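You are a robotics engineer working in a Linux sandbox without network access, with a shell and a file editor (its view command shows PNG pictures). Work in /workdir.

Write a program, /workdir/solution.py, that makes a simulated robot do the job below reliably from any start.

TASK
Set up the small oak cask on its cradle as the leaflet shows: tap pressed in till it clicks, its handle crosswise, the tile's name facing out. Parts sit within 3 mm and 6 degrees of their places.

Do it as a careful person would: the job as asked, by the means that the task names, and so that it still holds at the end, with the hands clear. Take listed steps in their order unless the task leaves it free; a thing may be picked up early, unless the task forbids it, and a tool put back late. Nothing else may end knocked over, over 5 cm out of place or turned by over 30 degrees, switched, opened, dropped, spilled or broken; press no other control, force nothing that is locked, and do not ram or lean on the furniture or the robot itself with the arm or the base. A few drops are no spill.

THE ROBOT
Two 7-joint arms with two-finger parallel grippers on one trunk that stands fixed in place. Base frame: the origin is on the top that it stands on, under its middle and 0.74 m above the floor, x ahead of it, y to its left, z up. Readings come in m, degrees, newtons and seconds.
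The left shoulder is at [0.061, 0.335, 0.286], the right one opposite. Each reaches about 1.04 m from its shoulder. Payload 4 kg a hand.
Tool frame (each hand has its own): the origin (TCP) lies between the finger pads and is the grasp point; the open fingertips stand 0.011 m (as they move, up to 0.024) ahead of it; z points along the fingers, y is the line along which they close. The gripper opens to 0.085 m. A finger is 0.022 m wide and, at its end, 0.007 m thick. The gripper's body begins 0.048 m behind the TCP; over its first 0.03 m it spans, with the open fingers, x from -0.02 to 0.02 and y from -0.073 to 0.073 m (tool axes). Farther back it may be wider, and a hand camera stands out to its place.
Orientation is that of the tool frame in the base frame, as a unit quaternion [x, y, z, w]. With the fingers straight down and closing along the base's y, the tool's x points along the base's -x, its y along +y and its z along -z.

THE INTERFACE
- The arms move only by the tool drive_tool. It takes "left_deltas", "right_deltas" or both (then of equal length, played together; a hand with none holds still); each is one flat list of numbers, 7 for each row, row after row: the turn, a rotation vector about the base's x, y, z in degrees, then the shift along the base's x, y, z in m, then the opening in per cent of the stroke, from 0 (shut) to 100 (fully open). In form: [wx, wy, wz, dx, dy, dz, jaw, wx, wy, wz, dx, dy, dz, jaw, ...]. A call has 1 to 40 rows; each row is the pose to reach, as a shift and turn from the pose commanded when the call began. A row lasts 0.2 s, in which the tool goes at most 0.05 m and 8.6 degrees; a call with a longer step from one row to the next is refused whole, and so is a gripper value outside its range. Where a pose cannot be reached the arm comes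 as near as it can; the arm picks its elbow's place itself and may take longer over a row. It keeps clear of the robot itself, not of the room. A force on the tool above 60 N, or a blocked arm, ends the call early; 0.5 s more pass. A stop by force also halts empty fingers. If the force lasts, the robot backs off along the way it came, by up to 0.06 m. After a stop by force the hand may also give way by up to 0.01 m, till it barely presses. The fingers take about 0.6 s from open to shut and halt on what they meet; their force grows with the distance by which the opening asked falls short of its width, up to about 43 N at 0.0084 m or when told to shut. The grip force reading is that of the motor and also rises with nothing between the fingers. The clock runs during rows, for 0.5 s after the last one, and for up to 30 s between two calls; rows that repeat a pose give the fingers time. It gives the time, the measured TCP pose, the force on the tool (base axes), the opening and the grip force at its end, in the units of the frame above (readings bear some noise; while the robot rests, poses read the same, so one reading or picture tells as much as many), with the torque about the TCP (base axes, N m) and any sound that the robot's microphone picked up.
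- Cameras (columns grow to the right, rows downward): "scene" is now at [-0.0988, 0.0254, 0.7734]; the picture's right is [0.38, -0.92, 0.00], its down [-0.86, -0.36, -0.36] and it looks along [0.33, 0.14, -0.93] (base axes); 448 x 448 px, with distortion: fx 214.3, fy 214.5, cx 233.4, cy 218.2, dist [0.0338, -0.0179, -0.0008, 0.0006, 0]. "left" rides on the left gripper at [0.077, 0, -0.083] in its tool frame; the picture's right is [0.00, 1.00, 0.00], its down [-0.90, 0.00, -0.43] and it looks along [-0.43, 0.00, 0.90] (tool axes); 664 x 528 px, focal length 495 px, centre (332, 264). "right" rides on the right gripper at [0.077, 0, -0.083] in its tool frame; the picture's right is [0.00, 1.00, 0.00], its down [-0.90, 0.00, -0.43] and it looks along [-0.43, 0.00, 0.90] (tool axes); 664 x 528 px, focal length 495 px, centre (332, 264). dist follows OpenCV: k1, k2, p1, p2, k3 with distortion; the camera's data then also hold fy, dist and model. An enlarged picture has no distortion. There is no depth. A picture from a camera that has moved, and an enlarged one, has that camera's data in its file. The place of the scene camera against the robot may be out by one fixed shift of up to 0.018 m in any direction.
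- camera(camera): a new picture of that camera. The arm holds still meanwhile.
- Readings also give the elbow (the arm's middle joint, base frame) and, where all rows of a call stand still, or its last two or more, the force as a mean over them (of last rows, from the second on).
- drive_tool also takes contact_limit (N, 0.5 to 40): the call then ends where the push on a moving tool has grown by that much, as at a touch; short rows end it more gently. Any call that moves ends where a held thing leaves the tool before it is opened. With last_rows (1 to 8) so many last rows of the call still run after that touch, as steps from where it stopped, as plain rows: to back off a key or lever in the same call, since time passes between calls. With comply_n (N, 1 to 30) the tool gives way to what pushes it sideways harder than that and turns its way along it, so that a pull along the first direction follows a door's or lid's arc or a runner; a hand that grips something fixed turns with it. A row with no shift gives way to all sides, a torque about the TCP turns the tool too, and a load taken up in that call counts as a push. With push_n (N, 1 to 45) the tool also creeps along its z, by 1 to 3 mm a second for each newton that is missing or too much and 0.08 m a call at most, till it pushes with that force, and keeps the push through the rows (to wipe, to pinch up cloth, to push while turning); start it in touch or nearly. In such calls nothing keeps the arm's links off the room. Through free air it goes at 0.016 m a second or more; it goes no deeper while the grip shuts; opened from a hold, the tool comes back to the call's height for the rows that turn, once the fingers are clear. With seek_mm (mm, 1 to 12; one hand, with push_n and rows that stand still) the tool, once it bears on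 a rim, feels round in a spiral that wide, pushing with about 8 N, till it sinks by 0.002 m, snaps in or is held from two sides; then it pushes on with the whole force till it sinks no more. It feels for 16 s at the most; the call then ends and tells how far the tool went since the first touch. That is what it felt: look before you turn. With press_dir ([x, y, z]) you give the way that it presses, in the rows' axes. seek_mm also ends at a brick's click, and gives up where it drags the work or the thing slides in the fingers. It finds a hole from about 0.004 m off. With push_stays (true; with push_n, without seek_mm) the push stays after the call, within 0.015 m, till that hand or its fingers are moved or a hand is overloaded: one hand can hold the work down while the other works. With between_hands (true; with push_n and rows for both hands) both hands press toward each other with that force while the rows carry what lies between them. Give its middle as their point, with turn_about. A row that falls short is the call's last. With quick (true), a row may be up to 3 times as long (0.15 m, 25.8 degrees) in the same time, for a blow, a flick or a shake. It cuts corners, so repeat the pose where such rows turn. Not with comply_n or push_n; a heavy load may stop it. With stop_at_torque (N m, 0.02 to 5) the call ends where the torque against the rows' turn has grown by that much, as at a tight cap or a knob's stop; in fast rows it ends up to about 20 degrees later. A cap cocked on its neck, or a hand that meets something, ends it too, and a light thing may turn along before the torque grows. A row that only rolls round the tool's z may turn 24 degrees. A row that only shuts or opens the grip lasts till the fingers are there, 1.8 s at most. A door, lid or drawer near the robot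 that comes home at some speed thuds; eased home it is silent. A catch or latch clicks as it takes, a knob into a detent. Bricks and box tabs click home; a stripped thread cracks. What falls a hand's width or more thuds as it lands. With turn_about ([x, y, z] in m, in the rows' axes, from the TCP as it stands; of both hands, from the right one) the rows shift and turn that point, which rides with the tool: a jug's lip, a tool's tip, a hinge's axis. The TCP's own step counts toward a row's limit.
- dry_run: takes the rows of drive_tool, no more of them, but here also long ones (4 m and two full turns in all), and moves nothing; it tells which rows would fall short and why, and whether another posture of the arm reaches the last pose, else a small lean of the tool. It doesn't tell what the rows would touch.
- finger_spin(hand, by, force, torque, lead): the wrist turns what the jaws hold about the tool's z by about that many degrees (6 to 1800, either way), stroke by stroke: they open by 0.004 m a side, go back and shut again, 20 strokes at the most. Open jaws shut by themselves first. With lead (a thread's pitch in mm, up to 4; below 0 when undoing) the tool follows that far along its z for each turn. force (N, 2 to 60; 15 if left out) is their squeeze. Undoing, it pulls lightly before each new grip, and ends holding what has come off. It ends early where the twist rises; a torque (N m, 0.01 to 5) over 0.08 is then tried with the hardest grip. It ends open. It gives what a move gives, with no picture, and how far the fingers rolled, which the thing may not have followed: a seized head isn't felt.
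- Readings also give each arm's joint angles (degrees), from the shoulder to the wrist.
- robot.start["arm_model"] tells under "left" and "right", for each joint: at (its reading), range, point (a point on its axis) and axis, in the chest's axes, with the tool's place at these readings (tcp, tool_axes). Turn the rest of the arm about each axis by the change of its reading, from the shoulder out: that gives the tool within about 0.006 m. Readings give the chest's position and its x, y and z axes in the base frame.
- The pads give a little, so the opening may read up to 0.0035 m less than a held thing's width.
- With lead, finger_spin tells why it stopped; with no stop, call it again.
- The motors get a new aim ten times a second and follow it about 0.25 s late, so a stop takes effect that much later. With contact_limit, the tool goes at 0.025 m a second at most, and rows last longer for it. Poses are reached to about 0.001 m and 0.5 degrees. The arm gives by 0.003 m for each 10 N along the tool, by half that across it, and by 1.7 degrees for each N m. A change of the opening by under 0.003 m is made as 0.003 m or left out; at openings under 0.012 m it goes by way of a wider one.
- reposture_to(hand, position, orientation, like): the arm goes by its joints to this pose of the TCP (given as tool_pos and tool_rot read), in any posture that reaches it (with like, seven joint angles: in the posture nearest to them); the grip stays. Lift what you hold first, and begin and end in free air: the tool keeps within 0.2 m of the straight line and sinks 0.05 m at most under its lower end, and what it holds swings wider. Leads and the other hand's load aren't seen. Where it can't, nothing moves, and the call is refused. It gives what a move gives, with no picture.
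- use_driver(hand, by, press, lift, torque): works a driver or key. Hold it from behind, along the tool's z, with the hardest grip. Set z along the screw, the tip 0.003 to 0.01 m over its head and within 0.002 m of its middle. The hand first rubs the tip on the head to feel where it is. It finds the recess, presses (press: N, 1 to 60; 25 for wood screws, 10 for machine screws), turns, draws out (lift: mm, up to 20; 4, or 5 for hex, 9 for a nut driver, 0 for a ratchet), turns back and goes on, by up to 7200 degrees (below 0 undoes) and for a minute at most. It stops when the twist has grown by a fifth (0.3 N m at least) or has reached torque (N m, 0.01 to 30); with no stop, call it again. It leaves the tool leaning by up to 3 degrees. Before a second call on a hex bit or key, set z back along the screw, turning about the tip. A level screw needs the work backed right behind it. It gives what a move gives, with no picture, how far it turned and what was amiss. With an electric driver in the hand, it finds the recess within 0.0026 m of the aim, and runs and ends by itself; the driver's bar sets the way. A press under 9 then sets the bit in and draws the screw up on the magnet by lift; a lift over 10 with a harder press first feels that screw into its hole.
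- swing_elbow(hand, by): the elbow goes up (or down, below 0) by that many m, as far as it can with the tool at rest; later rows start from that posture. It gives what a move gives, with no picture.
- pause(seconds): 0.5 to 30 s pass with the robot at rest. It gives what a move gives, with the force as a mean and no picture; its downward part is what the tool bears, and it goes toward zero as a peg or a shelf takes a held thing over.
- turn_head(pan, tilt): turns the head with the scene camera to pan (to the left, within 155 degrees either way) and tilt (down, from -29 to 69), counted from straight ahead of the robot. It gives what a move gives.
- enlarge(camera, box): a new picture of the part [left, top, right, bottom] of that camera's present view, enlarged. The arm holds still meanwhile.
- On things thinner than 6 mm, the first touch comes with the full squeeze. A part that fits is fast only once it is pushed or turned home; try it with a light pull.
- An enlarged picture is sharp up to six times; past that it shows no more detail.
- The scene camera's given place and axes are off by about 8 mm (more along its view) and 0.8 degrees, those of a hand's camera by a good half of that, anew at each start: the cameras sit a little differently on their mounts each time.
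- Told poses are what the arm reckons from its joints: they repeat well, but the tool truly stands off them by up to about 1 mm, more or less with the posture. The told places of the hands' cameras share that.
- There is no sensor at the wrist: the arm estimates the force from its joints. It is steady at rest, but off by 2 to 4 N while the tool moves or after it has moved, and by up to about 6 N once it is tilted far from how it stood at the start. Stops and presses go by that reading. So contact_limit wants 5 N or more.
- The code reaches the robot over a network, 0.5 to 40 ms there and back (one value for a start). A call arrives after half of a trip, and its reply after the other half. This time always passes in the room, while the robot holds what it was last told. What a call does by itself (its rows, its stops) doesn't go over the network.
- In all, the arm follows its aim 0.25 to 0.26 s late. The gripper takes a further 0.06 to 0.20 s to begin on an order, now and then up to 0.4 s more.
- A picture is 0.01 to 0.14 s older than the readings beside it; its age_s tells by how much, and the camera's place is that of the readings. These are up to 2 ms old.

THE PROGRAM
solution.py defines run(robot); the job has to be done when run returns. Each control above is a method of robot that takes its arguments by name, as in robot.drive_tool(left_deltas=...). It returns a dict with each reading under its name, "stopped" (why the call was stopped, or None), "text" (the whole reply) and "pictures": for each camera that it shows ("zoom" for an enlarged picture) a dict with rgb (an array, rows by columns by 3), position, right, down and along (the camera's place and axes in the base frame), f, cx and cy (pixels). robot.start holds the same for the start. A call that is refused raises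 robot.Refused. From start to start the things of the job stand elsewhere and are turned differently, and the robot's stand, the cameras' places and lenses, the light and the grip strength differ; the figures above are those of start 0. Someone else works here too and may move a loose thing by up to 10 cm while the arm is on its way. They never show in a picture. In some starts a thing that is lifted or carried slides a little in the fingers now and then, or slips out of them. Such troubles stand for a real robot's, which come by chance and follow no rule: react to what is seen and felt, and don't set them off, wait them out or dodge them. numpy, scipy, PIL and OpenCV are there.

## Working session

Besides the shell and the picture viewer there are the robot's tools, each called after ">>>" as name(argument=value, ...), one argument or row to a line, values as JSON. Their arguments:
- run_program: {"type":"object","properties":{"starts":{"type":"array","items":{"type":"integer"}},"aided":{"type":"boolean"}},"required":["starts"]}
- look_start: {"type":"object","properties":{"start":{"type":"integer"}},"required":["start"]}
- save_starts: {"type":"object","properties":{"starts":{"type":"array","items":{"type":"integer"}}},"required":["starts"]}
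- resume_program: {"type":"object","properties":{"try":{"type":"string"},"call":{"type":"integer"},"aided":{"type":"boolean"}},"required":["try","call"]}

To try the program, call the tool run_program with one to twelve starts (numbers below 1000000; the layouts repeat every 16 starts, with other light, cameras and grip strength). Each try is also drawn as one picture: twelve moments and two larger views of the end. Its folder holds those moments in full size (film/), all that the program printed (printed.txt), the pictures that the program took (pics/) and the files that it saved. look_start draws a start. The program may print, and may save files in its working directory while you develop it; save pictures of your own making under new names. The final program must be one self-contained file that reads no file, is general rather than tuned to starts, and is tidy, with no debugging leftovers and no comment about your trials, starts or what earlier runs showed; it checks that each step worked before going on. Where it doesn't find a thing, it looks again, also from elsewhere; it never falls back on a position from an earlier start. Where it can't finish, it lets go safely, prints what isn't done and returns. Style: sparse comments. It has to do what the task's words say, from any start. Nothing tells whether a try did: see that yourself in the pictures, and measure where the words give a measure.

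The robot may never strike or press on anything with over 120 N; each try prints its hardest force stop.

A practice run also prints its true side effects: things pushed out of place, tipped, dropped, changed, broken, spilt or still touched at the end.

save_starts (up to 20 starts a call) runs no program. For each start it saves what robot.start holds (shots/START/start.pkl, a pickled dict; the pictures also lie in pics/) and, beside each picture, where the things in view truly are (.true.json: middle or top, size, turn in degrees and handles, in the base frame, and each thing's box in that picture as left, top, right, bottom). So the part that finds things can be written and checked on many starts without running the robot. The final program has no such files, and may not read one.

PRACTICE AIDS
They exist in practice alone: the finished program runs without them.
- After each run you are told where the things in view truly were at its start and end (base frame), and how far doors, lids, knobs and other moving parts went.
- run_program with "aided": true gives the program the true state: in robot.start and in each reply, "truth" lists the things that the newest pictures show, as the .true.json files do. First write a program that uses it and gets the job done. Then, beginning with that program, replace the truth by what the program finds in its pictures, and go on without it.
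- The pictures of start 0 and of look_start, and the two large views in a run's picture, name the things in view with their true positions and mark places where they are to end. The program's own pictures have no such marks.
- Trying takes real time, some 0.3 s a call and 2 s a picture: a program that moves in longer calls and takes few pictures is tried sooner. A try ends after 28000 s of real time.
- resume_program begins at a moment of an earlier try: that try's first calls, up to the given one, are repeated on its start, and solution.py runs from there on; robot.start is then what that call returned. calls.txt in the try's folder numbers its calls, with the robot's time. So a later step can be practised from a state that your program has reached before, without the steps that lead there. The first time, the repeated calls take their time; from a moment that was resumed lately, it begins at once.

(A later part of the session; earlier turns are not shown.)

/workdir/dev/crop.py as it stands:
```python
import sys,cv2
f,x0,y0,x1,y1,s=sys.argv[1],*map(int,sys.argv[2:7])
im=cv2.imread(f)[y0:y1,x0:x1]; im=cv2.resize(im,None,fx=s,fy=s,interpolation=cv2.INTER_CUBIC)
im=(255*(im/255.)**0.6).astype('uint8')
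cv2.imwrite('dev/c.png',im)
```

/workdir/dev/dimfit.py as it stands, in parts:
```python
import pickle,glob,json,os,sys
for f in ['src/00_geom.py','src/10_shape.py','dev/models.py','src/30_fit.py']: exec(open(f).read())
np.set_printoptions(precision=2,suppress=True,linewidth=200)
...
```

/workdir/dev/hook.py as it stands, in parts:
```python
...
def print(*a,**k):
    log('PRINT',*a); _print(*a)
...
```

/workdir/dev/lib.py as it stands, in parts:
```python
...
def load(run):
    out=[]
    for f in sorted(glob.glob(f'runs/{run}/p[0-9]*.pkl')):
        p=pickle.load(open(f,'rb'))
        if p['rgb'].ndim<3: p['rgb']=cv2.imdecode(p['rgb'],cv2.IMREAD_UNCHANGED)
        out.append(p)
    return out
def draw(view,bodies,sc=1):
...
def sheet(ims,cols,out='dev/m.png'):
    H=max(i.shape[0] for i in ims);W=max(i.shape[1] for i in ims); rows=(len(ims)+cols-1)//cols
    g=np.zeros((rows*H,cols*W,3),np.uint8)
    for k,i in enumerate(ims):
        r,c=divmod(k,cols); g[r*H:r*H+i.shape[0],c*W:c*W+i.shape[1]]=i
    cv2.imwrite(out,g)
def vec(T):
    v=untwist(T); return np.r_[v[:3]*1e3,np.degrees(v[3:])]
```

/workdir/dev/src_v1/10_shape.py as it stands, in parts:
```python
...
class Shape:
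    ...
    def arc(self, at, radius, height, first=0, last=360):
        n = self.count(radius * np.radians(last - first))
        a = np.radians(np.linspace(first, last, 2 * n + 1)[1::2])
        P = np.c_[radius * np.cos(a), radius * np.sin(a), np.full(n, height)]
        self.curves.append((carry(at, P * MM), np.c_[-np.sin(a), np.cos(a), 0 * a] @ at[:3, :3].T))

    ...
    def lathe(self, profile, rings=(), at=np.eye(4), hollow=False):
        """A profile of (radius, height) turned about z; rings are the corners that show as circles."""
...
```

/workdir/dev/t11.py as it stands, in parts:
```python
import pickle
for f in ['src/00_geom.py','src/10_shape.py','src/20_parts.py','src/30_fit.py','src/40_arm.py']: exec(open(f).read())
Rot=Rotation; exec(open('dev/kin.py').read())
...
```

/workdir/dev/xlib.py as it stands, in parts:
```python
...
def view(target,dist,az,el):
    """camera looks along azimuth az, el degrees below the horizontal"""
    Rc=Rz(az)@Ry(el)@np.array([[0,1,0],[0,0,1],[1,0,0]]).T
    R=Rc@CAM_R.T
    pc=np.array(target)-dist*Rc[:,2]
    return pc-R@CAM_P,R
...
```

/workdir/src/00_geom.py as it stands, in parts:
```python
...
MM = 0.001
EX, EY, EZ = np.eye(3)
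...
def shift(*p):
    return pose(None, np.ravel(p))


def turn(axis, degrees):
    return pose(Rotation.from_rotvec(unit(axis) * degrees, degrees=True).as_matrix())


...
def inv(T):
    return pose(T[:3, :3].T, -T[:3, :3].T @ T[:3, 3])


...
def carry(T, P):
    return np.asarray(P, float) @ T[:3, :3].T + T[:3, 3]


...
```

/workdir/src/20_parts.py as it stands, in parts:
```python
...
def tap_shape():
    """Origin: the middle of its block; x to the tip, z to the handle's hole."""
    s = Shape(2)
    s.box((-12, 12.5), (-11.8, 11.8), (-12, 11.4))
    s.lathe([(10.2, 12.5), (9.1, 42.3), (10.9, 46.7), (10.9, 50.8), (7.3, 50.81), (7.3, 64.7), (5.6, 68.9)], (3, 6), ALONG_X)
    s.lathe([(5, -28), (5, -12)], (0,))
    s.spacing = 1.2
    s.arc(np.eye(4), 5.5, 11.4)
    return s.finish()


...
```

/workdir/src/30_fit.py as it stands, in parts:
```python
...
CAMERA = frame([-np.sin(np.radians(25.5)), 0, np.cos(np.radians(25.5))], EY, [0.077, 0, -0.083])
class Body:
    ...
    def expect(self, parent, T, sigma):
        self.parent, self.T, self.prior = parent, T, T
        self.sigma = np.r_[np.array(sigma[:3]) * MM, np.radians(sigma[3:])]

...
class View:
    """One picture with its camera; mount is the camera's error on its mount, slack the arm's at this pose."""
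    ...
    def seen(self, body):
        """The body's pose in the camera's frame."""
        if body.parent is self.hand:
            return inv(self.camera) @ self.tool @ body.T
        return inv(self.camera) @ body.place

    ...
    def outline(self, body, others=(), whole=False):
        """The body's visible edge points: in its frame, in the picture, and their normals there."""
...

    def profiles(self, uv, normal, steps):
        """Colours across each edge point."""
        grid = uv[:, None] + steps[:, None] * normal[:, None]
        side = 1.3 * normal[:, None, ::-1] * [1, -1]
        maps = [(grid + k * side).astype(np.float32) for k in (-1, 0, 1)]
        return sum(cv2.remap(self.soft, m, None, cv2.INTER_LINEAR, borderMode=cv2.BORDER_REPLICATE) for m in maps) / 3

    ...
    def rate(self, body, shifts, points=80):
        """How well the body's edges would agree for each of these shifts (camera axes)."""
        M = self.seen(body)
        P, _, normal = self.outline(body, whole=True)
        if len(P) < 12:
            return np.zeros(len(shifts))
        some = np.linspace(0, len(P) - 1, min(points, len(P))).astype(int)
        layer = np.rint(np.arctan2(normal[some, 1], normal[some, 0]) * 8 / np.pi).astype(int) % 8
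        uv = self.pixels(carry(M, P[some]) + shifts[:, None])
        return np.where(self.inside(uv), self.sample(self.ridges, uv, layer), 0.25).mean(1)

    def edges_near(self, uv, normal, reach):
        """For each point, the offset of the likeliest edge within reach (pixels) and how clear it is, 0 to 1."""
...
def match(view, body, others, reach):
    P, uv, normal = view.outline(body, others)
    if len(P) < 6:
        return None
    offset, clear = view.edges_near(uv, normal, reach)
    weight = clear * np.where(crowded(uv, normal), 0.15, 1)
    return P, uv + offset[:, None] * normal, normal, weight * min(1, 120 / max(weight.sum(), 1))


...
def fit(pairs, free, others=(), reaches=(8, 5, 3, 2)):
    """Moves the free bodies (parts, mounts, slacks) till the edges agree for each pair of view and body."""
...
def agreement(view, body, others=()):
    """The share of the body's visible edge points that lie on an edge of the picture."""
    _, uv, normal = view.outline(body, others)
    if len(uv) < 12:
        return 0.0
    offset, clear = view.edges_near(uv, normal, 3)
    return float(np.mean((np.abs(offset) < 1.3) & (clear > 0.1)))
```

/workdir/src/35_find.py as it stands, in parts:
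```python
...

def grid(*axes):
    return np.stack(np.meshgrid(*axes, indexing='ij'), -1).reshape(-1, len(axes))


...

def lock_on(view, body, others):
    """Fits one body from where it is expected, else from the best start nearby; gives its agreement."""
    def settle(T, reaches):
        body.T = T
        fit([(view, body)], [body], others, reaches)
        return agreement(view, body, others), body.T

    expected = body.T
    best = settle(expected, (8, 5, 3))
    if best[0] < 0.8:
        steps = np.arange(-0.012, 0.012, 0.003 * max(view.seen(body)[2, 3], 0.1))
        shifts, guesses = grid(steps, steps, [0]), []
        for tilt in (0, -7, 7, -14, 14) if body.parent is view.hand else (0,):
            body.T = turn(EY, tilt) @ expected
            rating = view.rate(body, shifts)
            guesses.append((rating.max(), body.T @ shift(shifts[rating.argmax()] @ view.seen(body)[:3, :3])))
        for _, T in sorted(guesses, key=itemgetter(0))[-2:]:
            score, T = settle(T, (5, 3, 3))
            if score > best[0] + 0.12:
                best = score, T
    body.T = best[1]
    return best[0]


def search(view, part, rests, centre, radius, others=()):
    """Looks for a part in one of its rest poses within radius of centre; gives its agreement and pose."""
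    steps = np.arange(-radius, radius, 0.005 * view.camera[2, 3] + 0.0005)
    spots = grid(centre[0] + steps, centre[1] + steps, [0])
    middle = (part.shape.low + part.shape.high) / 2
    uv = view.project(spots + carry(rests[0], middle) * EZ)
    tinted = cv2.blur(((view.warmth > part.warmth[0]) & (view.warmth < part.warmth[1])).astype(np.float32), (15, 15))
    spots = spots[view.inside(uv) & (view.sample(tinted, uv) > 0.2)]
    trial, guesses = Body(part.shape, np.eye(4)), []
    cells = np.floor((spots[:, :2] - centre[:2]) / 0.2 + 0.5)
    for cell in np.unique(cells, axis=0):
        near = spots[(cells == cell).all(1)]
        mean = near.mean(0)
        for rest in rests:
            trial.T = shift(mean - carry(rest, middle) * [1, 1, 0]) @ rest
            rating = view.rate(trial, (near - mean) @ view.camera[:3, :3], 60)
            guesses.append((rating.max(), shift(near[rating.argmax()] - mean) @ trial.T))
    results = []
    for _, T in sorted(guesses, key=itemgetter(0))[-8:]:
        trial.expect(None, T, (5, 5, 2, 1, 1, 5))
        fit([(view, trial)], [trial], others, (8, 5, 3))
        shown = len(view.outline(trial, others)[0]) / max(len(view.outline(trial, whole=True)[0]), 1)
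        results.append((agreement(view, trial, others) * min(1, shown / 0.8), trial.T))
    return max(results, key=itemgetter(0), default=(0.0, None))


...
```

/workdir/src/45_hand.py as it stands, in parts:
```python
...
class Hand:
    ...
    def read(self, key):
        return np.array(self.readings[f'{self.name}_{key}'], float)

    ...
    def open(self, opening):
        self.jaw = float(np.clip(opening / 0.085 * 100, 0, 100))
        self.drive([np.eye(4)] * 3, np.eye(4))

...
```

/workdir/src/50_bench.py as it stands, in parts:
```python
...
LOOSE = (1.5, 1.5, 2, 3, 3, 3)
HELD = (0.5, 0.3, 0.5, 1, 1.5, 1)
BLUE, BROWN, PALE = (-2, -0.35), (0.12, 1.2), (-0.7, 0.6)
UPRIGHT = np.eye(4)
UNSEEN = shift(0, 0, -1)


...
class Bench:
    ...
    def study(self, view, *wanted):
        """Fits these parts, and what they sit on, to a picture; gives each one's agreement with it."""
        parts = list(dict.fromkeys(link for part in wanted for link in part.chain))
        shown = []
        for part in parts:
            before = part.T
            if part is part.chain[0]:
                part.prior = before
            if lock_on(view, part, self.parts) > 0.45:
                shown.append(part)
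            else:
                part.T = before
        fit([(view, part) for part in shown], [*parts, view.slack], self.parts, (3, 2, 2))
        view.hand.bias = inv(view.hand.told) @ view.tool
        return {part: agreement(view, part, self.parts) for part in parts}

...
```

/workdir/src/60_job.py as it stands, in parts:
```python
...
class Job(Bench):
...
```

View /workdir/dev/m.png

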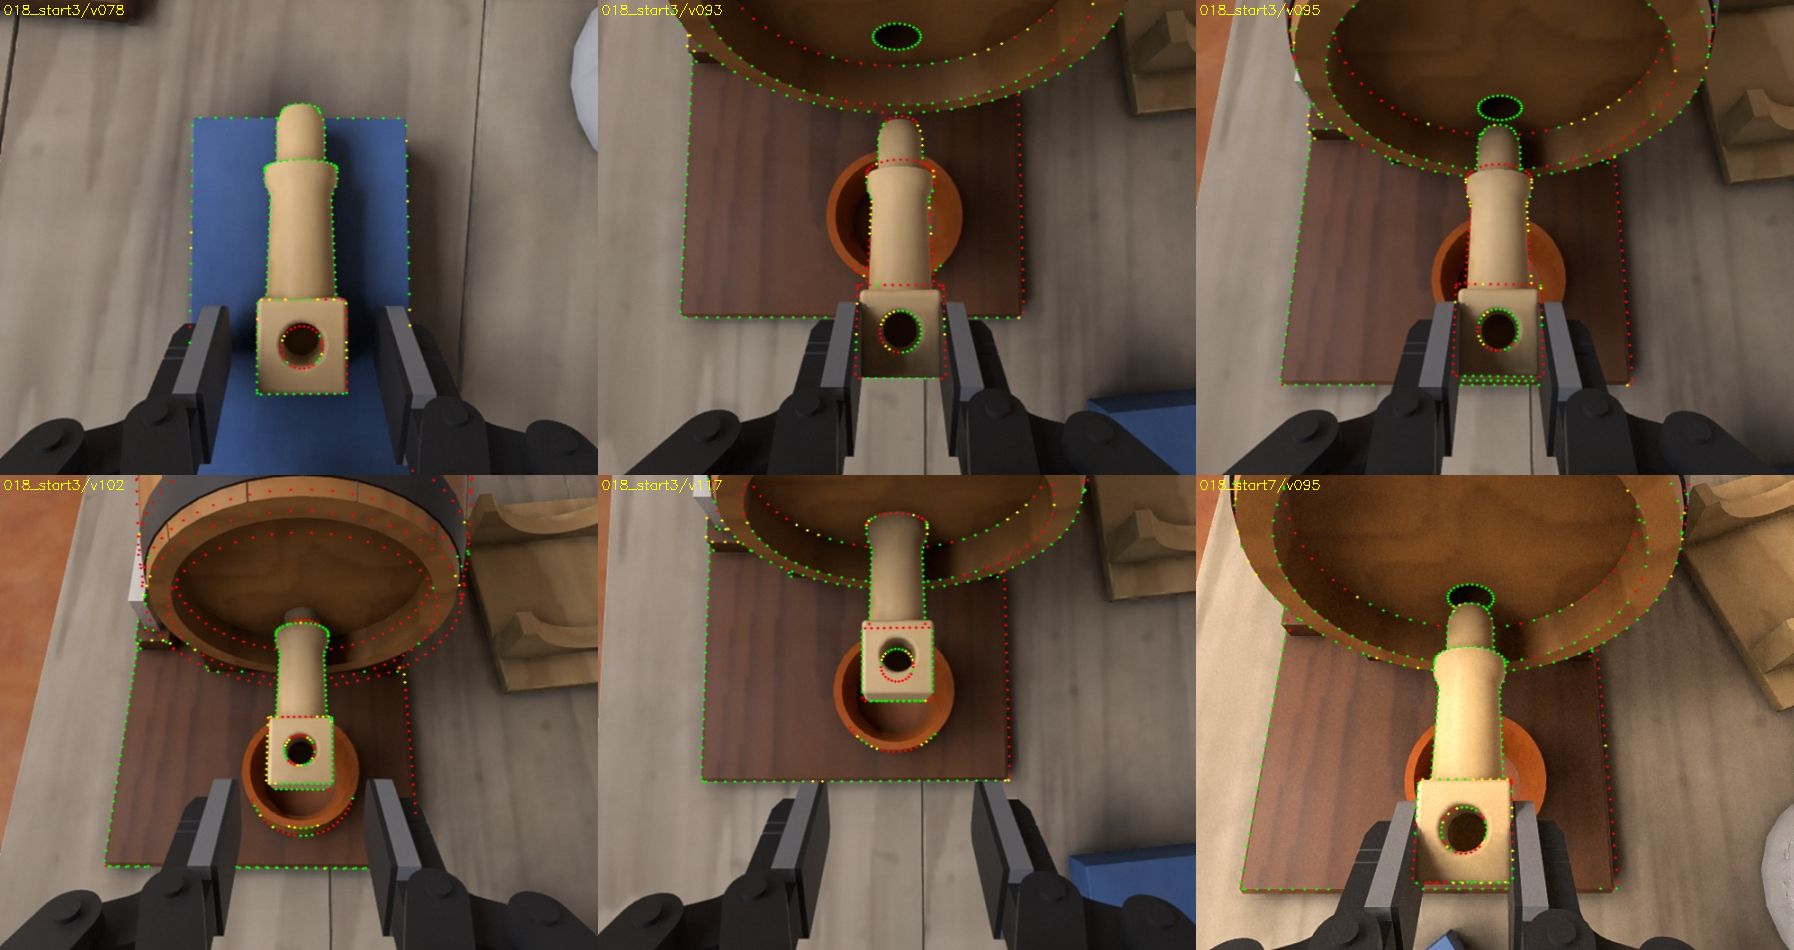

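```bash
cd /workdir && cat >> dev/lib.py <<'E'
def reload(run,n,state='before'):
    """Job, view and wanted parts as they were at picture n of a run."""
    p=pickle.load(open(f'runs/{run}/p{n:03d}.pkl','rb')); s=pickle.load(open(f'runs/{run}/s{n:03d}.pkl','rb'))
    p['rgb']=cv2.imdecode(p['rgb'],cv2.IMREAD_UNCHANGED)
    class R: pass
    r=R(); r.start=pickle.load(open('shots/0/start.pkl','rb')); j=Job(r); by={q.name:q for q in (*j.parts,j.left,j.right)}
    for h in (j.left,j.right):
        T,h.bias=s['told'][h.name]
        j.readings[h.name+'_tool_pos']=T[:3,3]; j.readings[h.name+'_tool_rot']=Rotation.from_matrix(T[:3,:3]).as_quat()
    h=by[p['hand']]; j.readings[h.name+'_grip_width']=p['width']; h.mount.T=s['mount']
    for q in j.parts:
        if q.name not in s[state]: continue
        d=s[state][q.name]
        for k in('T','prior','sigma'): setattr(q,k,d[k])
        q.parent=d['parent'] and by[d['parent']]
    v=View(p,h)
    if state=='after': v.slack.T=s['slack']
    return j,v,[by[w] for w in s['wanted']]
def shots(pattern):
    for f in sorted(glob.glob(f'runs/{pattern}/s[0-9]*.pkl')):
        s=pickle.load(open(f,'rb'))
        if 'before' in s: yield f.split('/')[1],int(f[-7:-4]),s
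E
cat > dev/t16.py <<'E'
exec(open('dev/lib.py').read())
for run,n,s in shots('01[678]*'):
    held=[w for w in s['wanted'] if s['before'][w]['parent'] in('left','right')]
    if held and held[0]!='cask': print(run,n,held,end='; ')
E
python3 dev/t16.py; python3 dev/crop.py runs/018_start7/v095.jpg 230 100 430 500 3; python3 - <<'E'
exec(open('dev/lib.py').read())
ims=[]
for run,n in (('018_start7',78),('018_start7',93),('018_start3',78),('018_start3',93),('018_start0',78)):
    try: j,v,w=reload(run,n,'after')
    except Exception as e: print(run,n,e); continue
    ims.append(cv2.resize(v.rgb[90:500,260:410,::-1],None,fx=2.4,fy=2.4,interpolation=cv2.INTER_CUBIC))
sheet(ims,5)
E
```

```text
018_start0 25 ['tile']; 018_start0 27 ['tile']; 018_start0 44 ['cup']; 018_start0 46 ['cup']; 018_start0 92 ['tap']; 018_start0 94 ['tap']; 018_start2 25 ['tile']; 018_start2 27 ['tile']; 018_start3 25 ['tile']; 018_start3 27 ['tile']; 018_start3 44 ['cup']; 018_start3 46 ['cup']; 018_start3 93 ['tap']; 018_start3 95 ['tap']; 018_start7 25 ['tile']; 018_start7 27 ['tile']; 018_start7 44 ['cup']; 018_start7 46 ['cup']; 018_start7 93 ['tap']; 018_start7 95 ['tap']; 
```

View /workdir/dev/m.png

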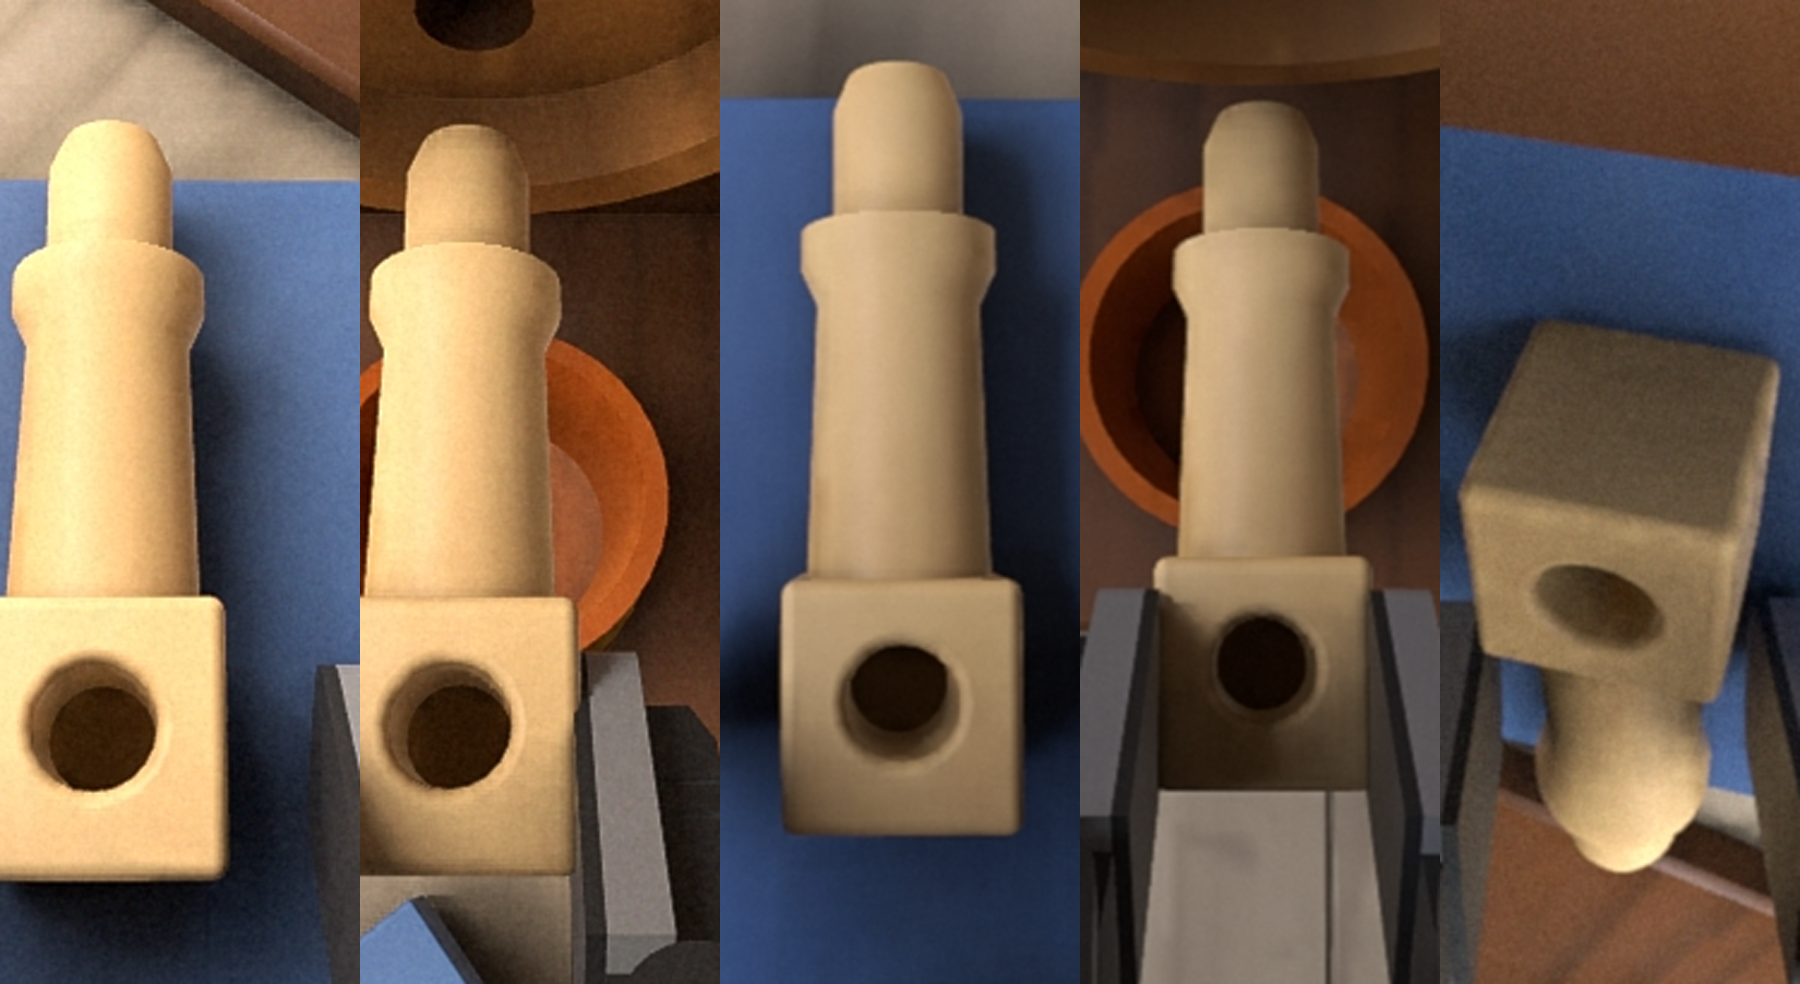

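```bash
cd /workdir && python3 - <<'E'
import re
f='src/30_fit.py'; s=open(f).read()
s=s.replace('''    def profiles(self, uv, normal, steps):''','''    def telling(self, body, P, normal):
        """How much each edge point tells: all alike, but on a held part as much as it moves when that slides."""
        if body.parent is not self.hand:
            return np.ones(len(P))
        Q = carry(self.seen(body), P)
        g = np.c_[normal, -(normal * Q[:, :2]).sum(1) / Q[:, 2]] @ CAMERA[:3, :3].T
        return np.hypot(g[:, 0], g[:, 2]) + 0.1

    def profiles(self, uv, normal, steps):''')
s=s.replace('''        some = np.linspace(0, len(P) - 1, min(points, len(P))).astype(int)
''','''        total = self.telling(body, P, normal).cumsum()
        some = np.searchsorted(total, (np.arange(points) + 0.5) / points * total[-1])
''')
s=s.replace('''    _, uv, normal = view.outline(body, others)
    if len(uv) < 12:
        return 0.0
    offset, clear = view.edges_near(uv, normal, 3)
    return float(np.mean((np.abs(offset) < 1.3) & (clear > 0.1)))''','''    P, uv, normal = view.outline(body, others)
    if len(uv) < 12:
        return 0.0
    offset, clear = view.edges_near(uv, normal, 3)
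    return np.average((np.abs(offset) < 1.3) & (clear > 0.1), weights=view.telling(body, P, normal))''')
open(f,'w').write(s)
f='src/35_find.py'; s=open(f).read()
a=s.index('def lock_on'); b=s.index('def search')
s=s[:a]+'''def lock_on(view, body, others):
    """Fits one body from where it is expected, else from the best start nearby; gives its agreement."""
    def settle(T, reaches):
        body.T = T
        fit([(view, body)], [body], others, reaches)
        return agreement(view, body, others), body.T

    expected = body.T
    best = settle(expected, (8, 5, 3))
    if best[0] < 0.8:
        body.T = expected
        steps = np.arange(-0.012, 0.012, 0.003 * max(view.seen(body)[2, 3], 0.1))
        shifts = grid(steps, steps, [0])
        score, T = settle(expected @ shift(shifts[view.rate(body, shifts).argmax()] @ view.seen(body)[:3, :3]), (5, 3, 3))
        if score > best[0] + 0.12:
            best = score, T
    body.T = best[1]
    return best[0]


def follow_slide(view, body, others):
    """Fits a held part, which may have slid and turned between the pads; gives its agreement."""
    def settle(T, sigma):
        body.expect(view.hand, T, sigma)
        fit([(view, body)], [body], others, (4, 3, 2))
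        return agreement(view, body, others), body.T

    expected, guesses = body.T, []
    shifts = grid(np.arange(-16, 16, 0.6), [0], np.arange(-10, 22, 0.6)) * MM
    for tilt in range(-36, 37, 3):
        body.T = turn(EY, tilt) @ expected
        rating = view.rate(body, shifts @ CAMERA[:3, :3]) - np.linalg.norm(shifts, axis=1) - abs(tilt) / 2000
        guesses.append((rating.max(), shift(shifts[rating.argmax()]) @ body.T))
    stayed = settle(expected, HELD)
    slid = max((settle(T, SLIDING) for _, T in sorted(guesses, key=itemgetter(0))[-6:]), key=itemgetter(0))
    score, T = slid if slid[0] > stayed[0] + 0.08 else stayed
    body.expect(view.hand, T, HELD)
    return score


'''+s[b:]
s=s.replace('''def grid(*axes):''','''HELD = (0.5, 0.3, 0.5, 1, 1.5, 1)
SLIDING = (4, 0.3, 4, 1, 8, 1)


def grid(*axes):''')
open(f,'w').write(s)
f='src/50_bench.py'; s=open(f).read()
s=s.replace("HELD = (0.5, 0.3, 0.5, 1, 1.5, 1)\n","")
s=s.replace("if lock_on(view, part, self.parts) > 0.45:","if (follow_slide if part.parent is view.hand else lock_on)(view, part, self.parts) > 0.45:")
open(f,'w').write(s)
f='src/20_parts.py'; s=open(f).read()
s=s.replace('''    s.spacing = 1.2
    s.arc(np.eye(4), 5.5, 11.4)
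''','''    s.spacing = 1.2
    s.lathe([(5.4, -6.3), (5.4, 10.5), (5.9, 11.41)], (0, 2), hollow=True)
''')
open(f,'w').write(s)
E
cat dev/dimfit.py | head -70
cat > dev/t16.py <<'E'
exec(open('dev/lib.py').read())
ims=[]
for run,n,s in shots(sys.argv[1]):
    held=[w for w in s['wanted'] if s['before'][w]['parent'] in('left','right')]
    if held and held[0] in sys.argv[2:]:
        j,v,w=reload(run,n); p=w[-1]; T0=p.prior; p.T=T0; t=time.time()
        a=follow_slide(v,p,j.parts); t=time.time()-t; T1=p.T
        p.expect(v.hand,T1,SLIDING); fit([(v,p)],[p],j.parts,(3,2,2,2)); 
        def d(T): 
            D=T@inv(T0); return np.r_[(T[:3,3]-T0[:3,3])*1e3,vec(D)[3:]]
        print(run,n,p.name,'%.2f'%a,d(T1).round(1),'free %.2f'%agreement(v,p,j.parts),d(p.T).round(1),'%.1fs'%t)
        ims.append(draw(v,[p],2)[160:1056,440:900])
sheet(ims[:16],8); 
E
python3 dev/t16.py '018*' tile cup tap
```

```text
import pickle,glob,json,os,sys
for f in ['src/00_geom.py','src/10_shape.py','dev/models.py','src/30_fit.py']: exec(open(f).read())
np.set_printoptions(precision=2,suppress=True,linewidth=200)
if os.path.exists('dev/dims.json'): DD.update(json.load(open('dev/dims.json')))
def truthpose(name,t):
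    x,y,z=t['centre']; yaw=t['yaw']
    if name=='cradle': return flat(x,y,yaw-90)@shift(-0.020,-0.0335,0)
    if name=='cask': return flat(x,y,yaw-180,z)
    if name=='tap': return flat(x,y,yaw+90,0.036)@shift(-0.0285,0,0)
    if name.endswith('holder'): return flat(x,y,yaw)
    return flat(x,y,yaw,t['foot_top_z'][0])
NAMES=dict(cradle='cask cradle',cask='small oak cask',tap='wooden tap',handle='tap handle',bung='cask bung',peg='vent peg',tile='name tile',cup='drip cup',tap_holder='tap holder',tile_holder='tile holder')
def draw(view,bodies,sc=1):
    im=cv2.resize(view.rgb,None,fx=sc,fy=sc,interpolation=cv2.INTER_CUBIC)[...,::-1].copy()
    for b in bodies:
        P,uv,n=view.outline(b,[o for o in bodies])
        if len(uv)==0: continue
        off,cl=view.edges_near(uv,n,3)
        for q,o,c in zip(uv,off,cl):
            col=(0,255,0) if abs(o)<0.7 and c>0.1 else (0,255,255) if abs(o)<1.3 and c>.1 else (0,0,255)
            cv2.circle(im,tuple(np.round(((q+0.5)*sc-0.5)*16).astype(int)),16,col,-1,cv2.LINE_AA,4)
    return im
def sheet(ims,cols,out):
    H=max(i.shape[0] for i in ims);W=max(i.shape[1] for i in ims); rows=(len(ims)+cols-1)//cols
    g=np.zeros((rows*H,cols*W,3),np.uint8)
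    for k,i in enumerate(ims):
        r,c=divmod(k,cols); g[r*H:r*H+i.shape[0],c*W:c*W+i.shape[1]]=i
    cv2.imwrite(out,g)
def dimfit(pairs,free,others,keys,reaches,dsig=2.0):
    """pairs: (view, body); bodies have .make(d)"""
    col={b:slice(6*i,6*i+6) for i,b in enumerate(free)}; n0=6*len(col); size=n0+len(keys)
    allb={b for _,b in pairs}
    for reach in reaches:
        for b in allb: b.shape=b.make(DD)
        alt={}
        for b in allb:
            P0=b.shape.edges(np.array([.1,.2,.3]))[0]
            for k in keys:
                if k.split('_')[0] not in b.prefix and k not in b.prefix: continue
                for e in (1e-3,-1e-3):
                    s=b.make({**DD,k:DD[k]+e}); P1=s.edges(np.array([.1,.2,.3]))[0]
                    if P1.shape==P0.shape: alt[b,k]=(s,e); break
        H=np.zeros((size,size)); g=np.zeros(size)
        for b,c in col.items():
            H[c,c]+=np.diag(b.sigma**-2); g[c]+=untwist(inv(b.T)@b.prior)/b.sigma**2
        for i,k in enumerate(keys): H[n0+i,n0+i]+=dsig**-2; g[n0+i]+=(D0[k]-DD[k])/dsig**2
        E=[]
        for v,b in pairs:
            m=match(v,b,others(v),reach)
            if m is None: continue
            e,jb,jc=linearise(v,b,*m[:3]); w=m[3]/(1+(e/(0.35*reach))**2)**2
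            J=np.zeros((len(e),size))
            for what,sl in ((b,jb),(v.mount,jc),(v.slack,jc*(not b.hand))):
                if what in col: J[:,col[what]]=sl
            eye=inv(v.seen(b))[:3,3]; Pall=b.shape.edges(eye)[0]; idx=cKDTree(Pall).query(m[0])[1]
            for i,k in enumerate(keys):
                if (b,k) in alt:
                    s,eps=alt[b,k]; P1=s.edges(eye)[0]
                    if P1.shape==Pall.shape: J[:,n0+i]=((P1[idx]-Pall[idx])/eps*jb[:,:3]).sum(1)
            H+=J.T@(J*w[:,None]); g+=J.T@(w*e); E.append(np.abs(e[m[3]>0.1]))
        st=np.linalg.solve(H,g)
        for b,c in col.items(): b.T=b.T@twist(st[c])
        for i,k in enumerate(keys): DD[k]+=st[n0+i]
        print('reach',reach,'median err',np.median(np.concatenate(E)))
    for b in allb: b.shape=b.make(DD)
    sd=np.sqrt(np.diag(np.linalg.inv(H)))[n0:]
    print(', '.join(f'{k}={DD[k]:.2f}({s:.2f})' for k,s in zip(keys,sd)))
PRE=dict(cradle=['cx0','cx1','cy0','cy1','cz','ring','slot','ck','bar','axis','sad'],cask=['k','h0','h1','h2','h3','hoop'],cup=['cup'],tap=['t'],handle=['h'],bung=['b'],peg=['p'],tile=['tl','tt','th'],tap_holder=[],tile_holder=[])
def mkbody(n,T,sig):
    b=Body(MAKE[n](DD),T,sig); b.make=MAKE[n]; b.prefix=PRE[n]; b.name=n; return b
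018_start0 25 tile 0.95 [-0.5  0.2  2.2 -0.2 -0.5 -0.3] free 0.95 [-0.5  0.2  2.2 -0.3 -0.5 -0.3] 0.7s
018_start0 27 tile 0.95 [-0.4  0.2  2.1 -0.3 -0.5 -0.3] free 0.95 [-0.4  0.2  2.1 -0.3 -0.5 -0.3] 0.6s
018_start0 44 cup 0.80 [-0.1  0.  -0.  -0.1  0.1  0. ] free 0.81 [-0.2  0.1  0.  -0.1  0.1  0. ] 0.6s
018_start0 46 cup 0.78 [-0.1  0.  -0.  -0.1  0.1  0. ] free 0.79 [-0.1  0.  -0.  -0.1  0.1  0. ] 0.7s
018_start0 92 tap 0.72 [-1.  -0.   0.4  0.2 -0.1 -0.5] free 0.70 [-1.   0.   0.3  0.2 -0.1 -0.6] 0.7s
018_start0 94 tap 0.69 [-1.   0.   0.5  0.1 -0.2 -0.5] free 0.72 [-1.1  0.   0.7 -0.1 -0.3 -0.7] 0.6s
018_start2 25 tile 0.92 [-0.9 -0.1 11.3  0.1 -1.   0. ] free 0.92 [-0.9 -0.1 11.3  0.1 -1.   0. ] 0.5s
018_start2 27 tile 0.89 [ -0.9   0.    3.2   0.3 -21.4  -0.6] free 0.89 [ -1.3   0.    3.3   0.3 -21.8  -0.6] 0.5s
018_start3 25 tile 0.91 [-1.3 -0.1  5.9 -0.  -1.4  0.3] free 0.91 [-1.3 -0.1  5.8 -0.  -1.4  0.3] 0.6s
018_start3 27 tile 0.90 [-0.4 -0.1  3.2  0.  -2.   0.4] free 0.97 [-0.4 -0.3  3.2  0.  -1.9  0.7] 0.7s
018_start3 44 cup 0.88 [ 0.1  0.  -0.1 -0.   0.1  0. ] free 0.89 [ 0.2  0.  -0.1 -0.   0.1 -0. ] 0.7s
018_start3 46 cup 0.89 [ 0.2 -0.  -0.1 -0.   0.1  0. ] free 0.89 [ 0.3 -0.  -0.2  0.   0.2  0. ] 0.7s
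018_start3 93 tap 0.78 [-5.4 -0.  10.6 -0.3 -3.3 -0.2] free 0.75 [-5.2 -0.  10.2 -0.5 -3.5 -0.2] 0.7s
018_start3 95 tap 0.71 [-6.   0.  11.6 -0.2 -7.5  0.2] free 0.69 [-6.   0.  11.6 -0.3 -7.4  0.1] 0.7s
018_start7 25 tile 0.83 [-1.  -0.  -0.9 -0.1 -1.3  0.1] free 0.84 [-0.8  0.1 -1.2 -0.1 -1.4 -0.2] 0.6s
018_start7 27 tile 0.68 [ 0.1 -0.1 -0.1 -0.1  0.2  0.3] free 0.67 [ 0.5 -0.2  0.2 -0.1  0.8  0.3] 0.6s
018_start7 44 cup 0.79 [ 0.2 -0.1 -0.1  0.   0.1 -0. ] free 0.79 [ 0.3 -0.1 -0.1  0.   0.2 -0. ] 0.7s
018_start7 46 cup 0.80 [ 0.2 -0.1 -0.1  0.   0.1 -0. ] free 0.76 [ 0.3 -0.1 -0.1  0.1  0.2 -0. ] 0.7s
018_start7 93 tap 0.67 [-0.7 -0.2  4.2 -0.2  3.3  0.5] free 0.63 [ 0.  -0.2  3.1 -0.5  1.9  0.1] 0.6s
018_start7 95 tap 0.69 [-0.1 -0.1  3.3 -0.4  2.1  0.1] free 0.68 [ 0.1 -0.1  3.  -0.8  1.8 -0.3] 0.7s
```

View /workdir/dev/m.png

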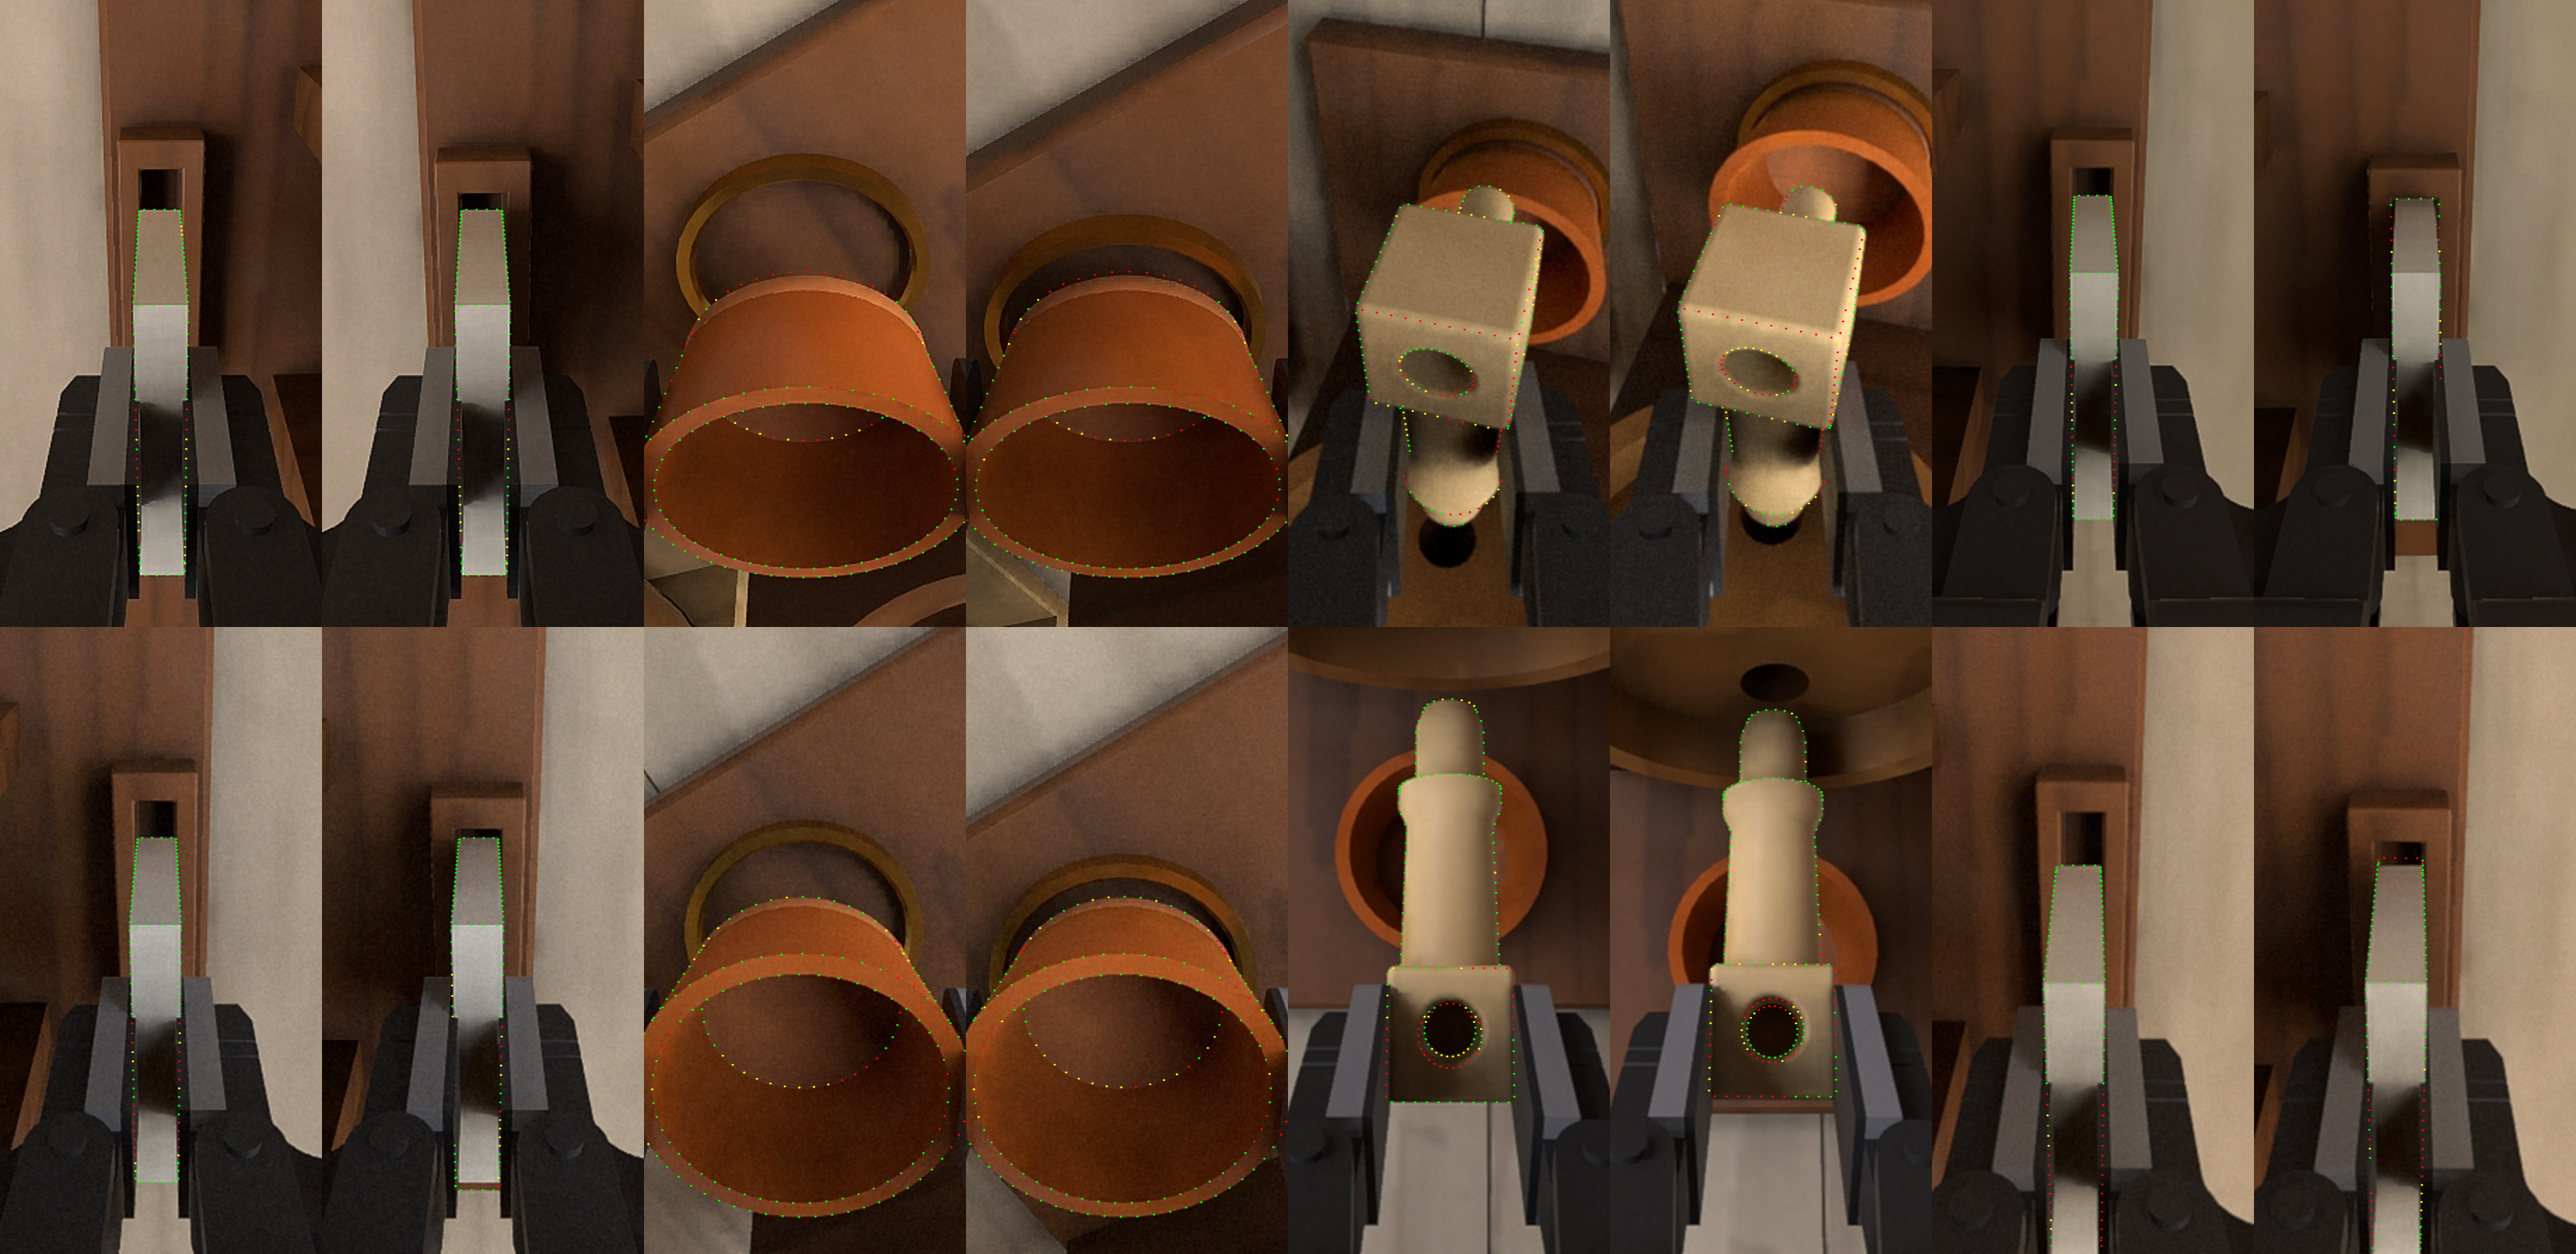

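```bash
cd /workdir && python3 - <<'E'
exec(open('dev/lib.py').read())
ims=[]
for run,n in (('018_start0',25),('018_start7',25),('018_start3',25)):
    j,v,w=reload(run,n,'after')
    ims.append(cv2.resize(v.rgb[180:300,295:375,::-1],None,fx=6,fy=6,interpolation=cv2.INTER_CUBIC))
sheet(ims,5)
E
cat dev/e9.py | head -60; ls runs/01[2-7]*/ | head -40
```

```text
def run(robot):
    j=Job(robot); j.look_round()
    print(vec(j.left.mount.T),vec(j.right.mount.T))
    j.fit_part(j.tile); j.fit_part(j.cup); checkpoint(j,'cup'); j.seat_cask(); checkpoint(j,'cask')
    job=j.fittings()[j.tap]; j.take(job); checkpoint(j,'taken')
    j.hold_down(); checkpoint(j,'held')
runs/012_start0/:
calls.txt
film
film.png
log.txt
p002.pkl
p004.pkl
p007.pkl
p011.pkl
p013.pkl
p015.pkl
p018.pkl
p021.pkl
p025.pkl
p027.pkl
p030.pkl
p033.pkl
p037.pkl
p040.pkl
p044.pkl
p046.pkl
p049.pkl
p052.pkl
p055.pkl
p059.pkl
p061.pkl
p064.pkl
p066.pkl
p067.pkl
p069.pkl
p072.pkl
p075.pkl
pics
printed.txt
s018.pkl
s021.pkl
s025.pkl
s027.pkl
s030.pkl
s033.pkl
```

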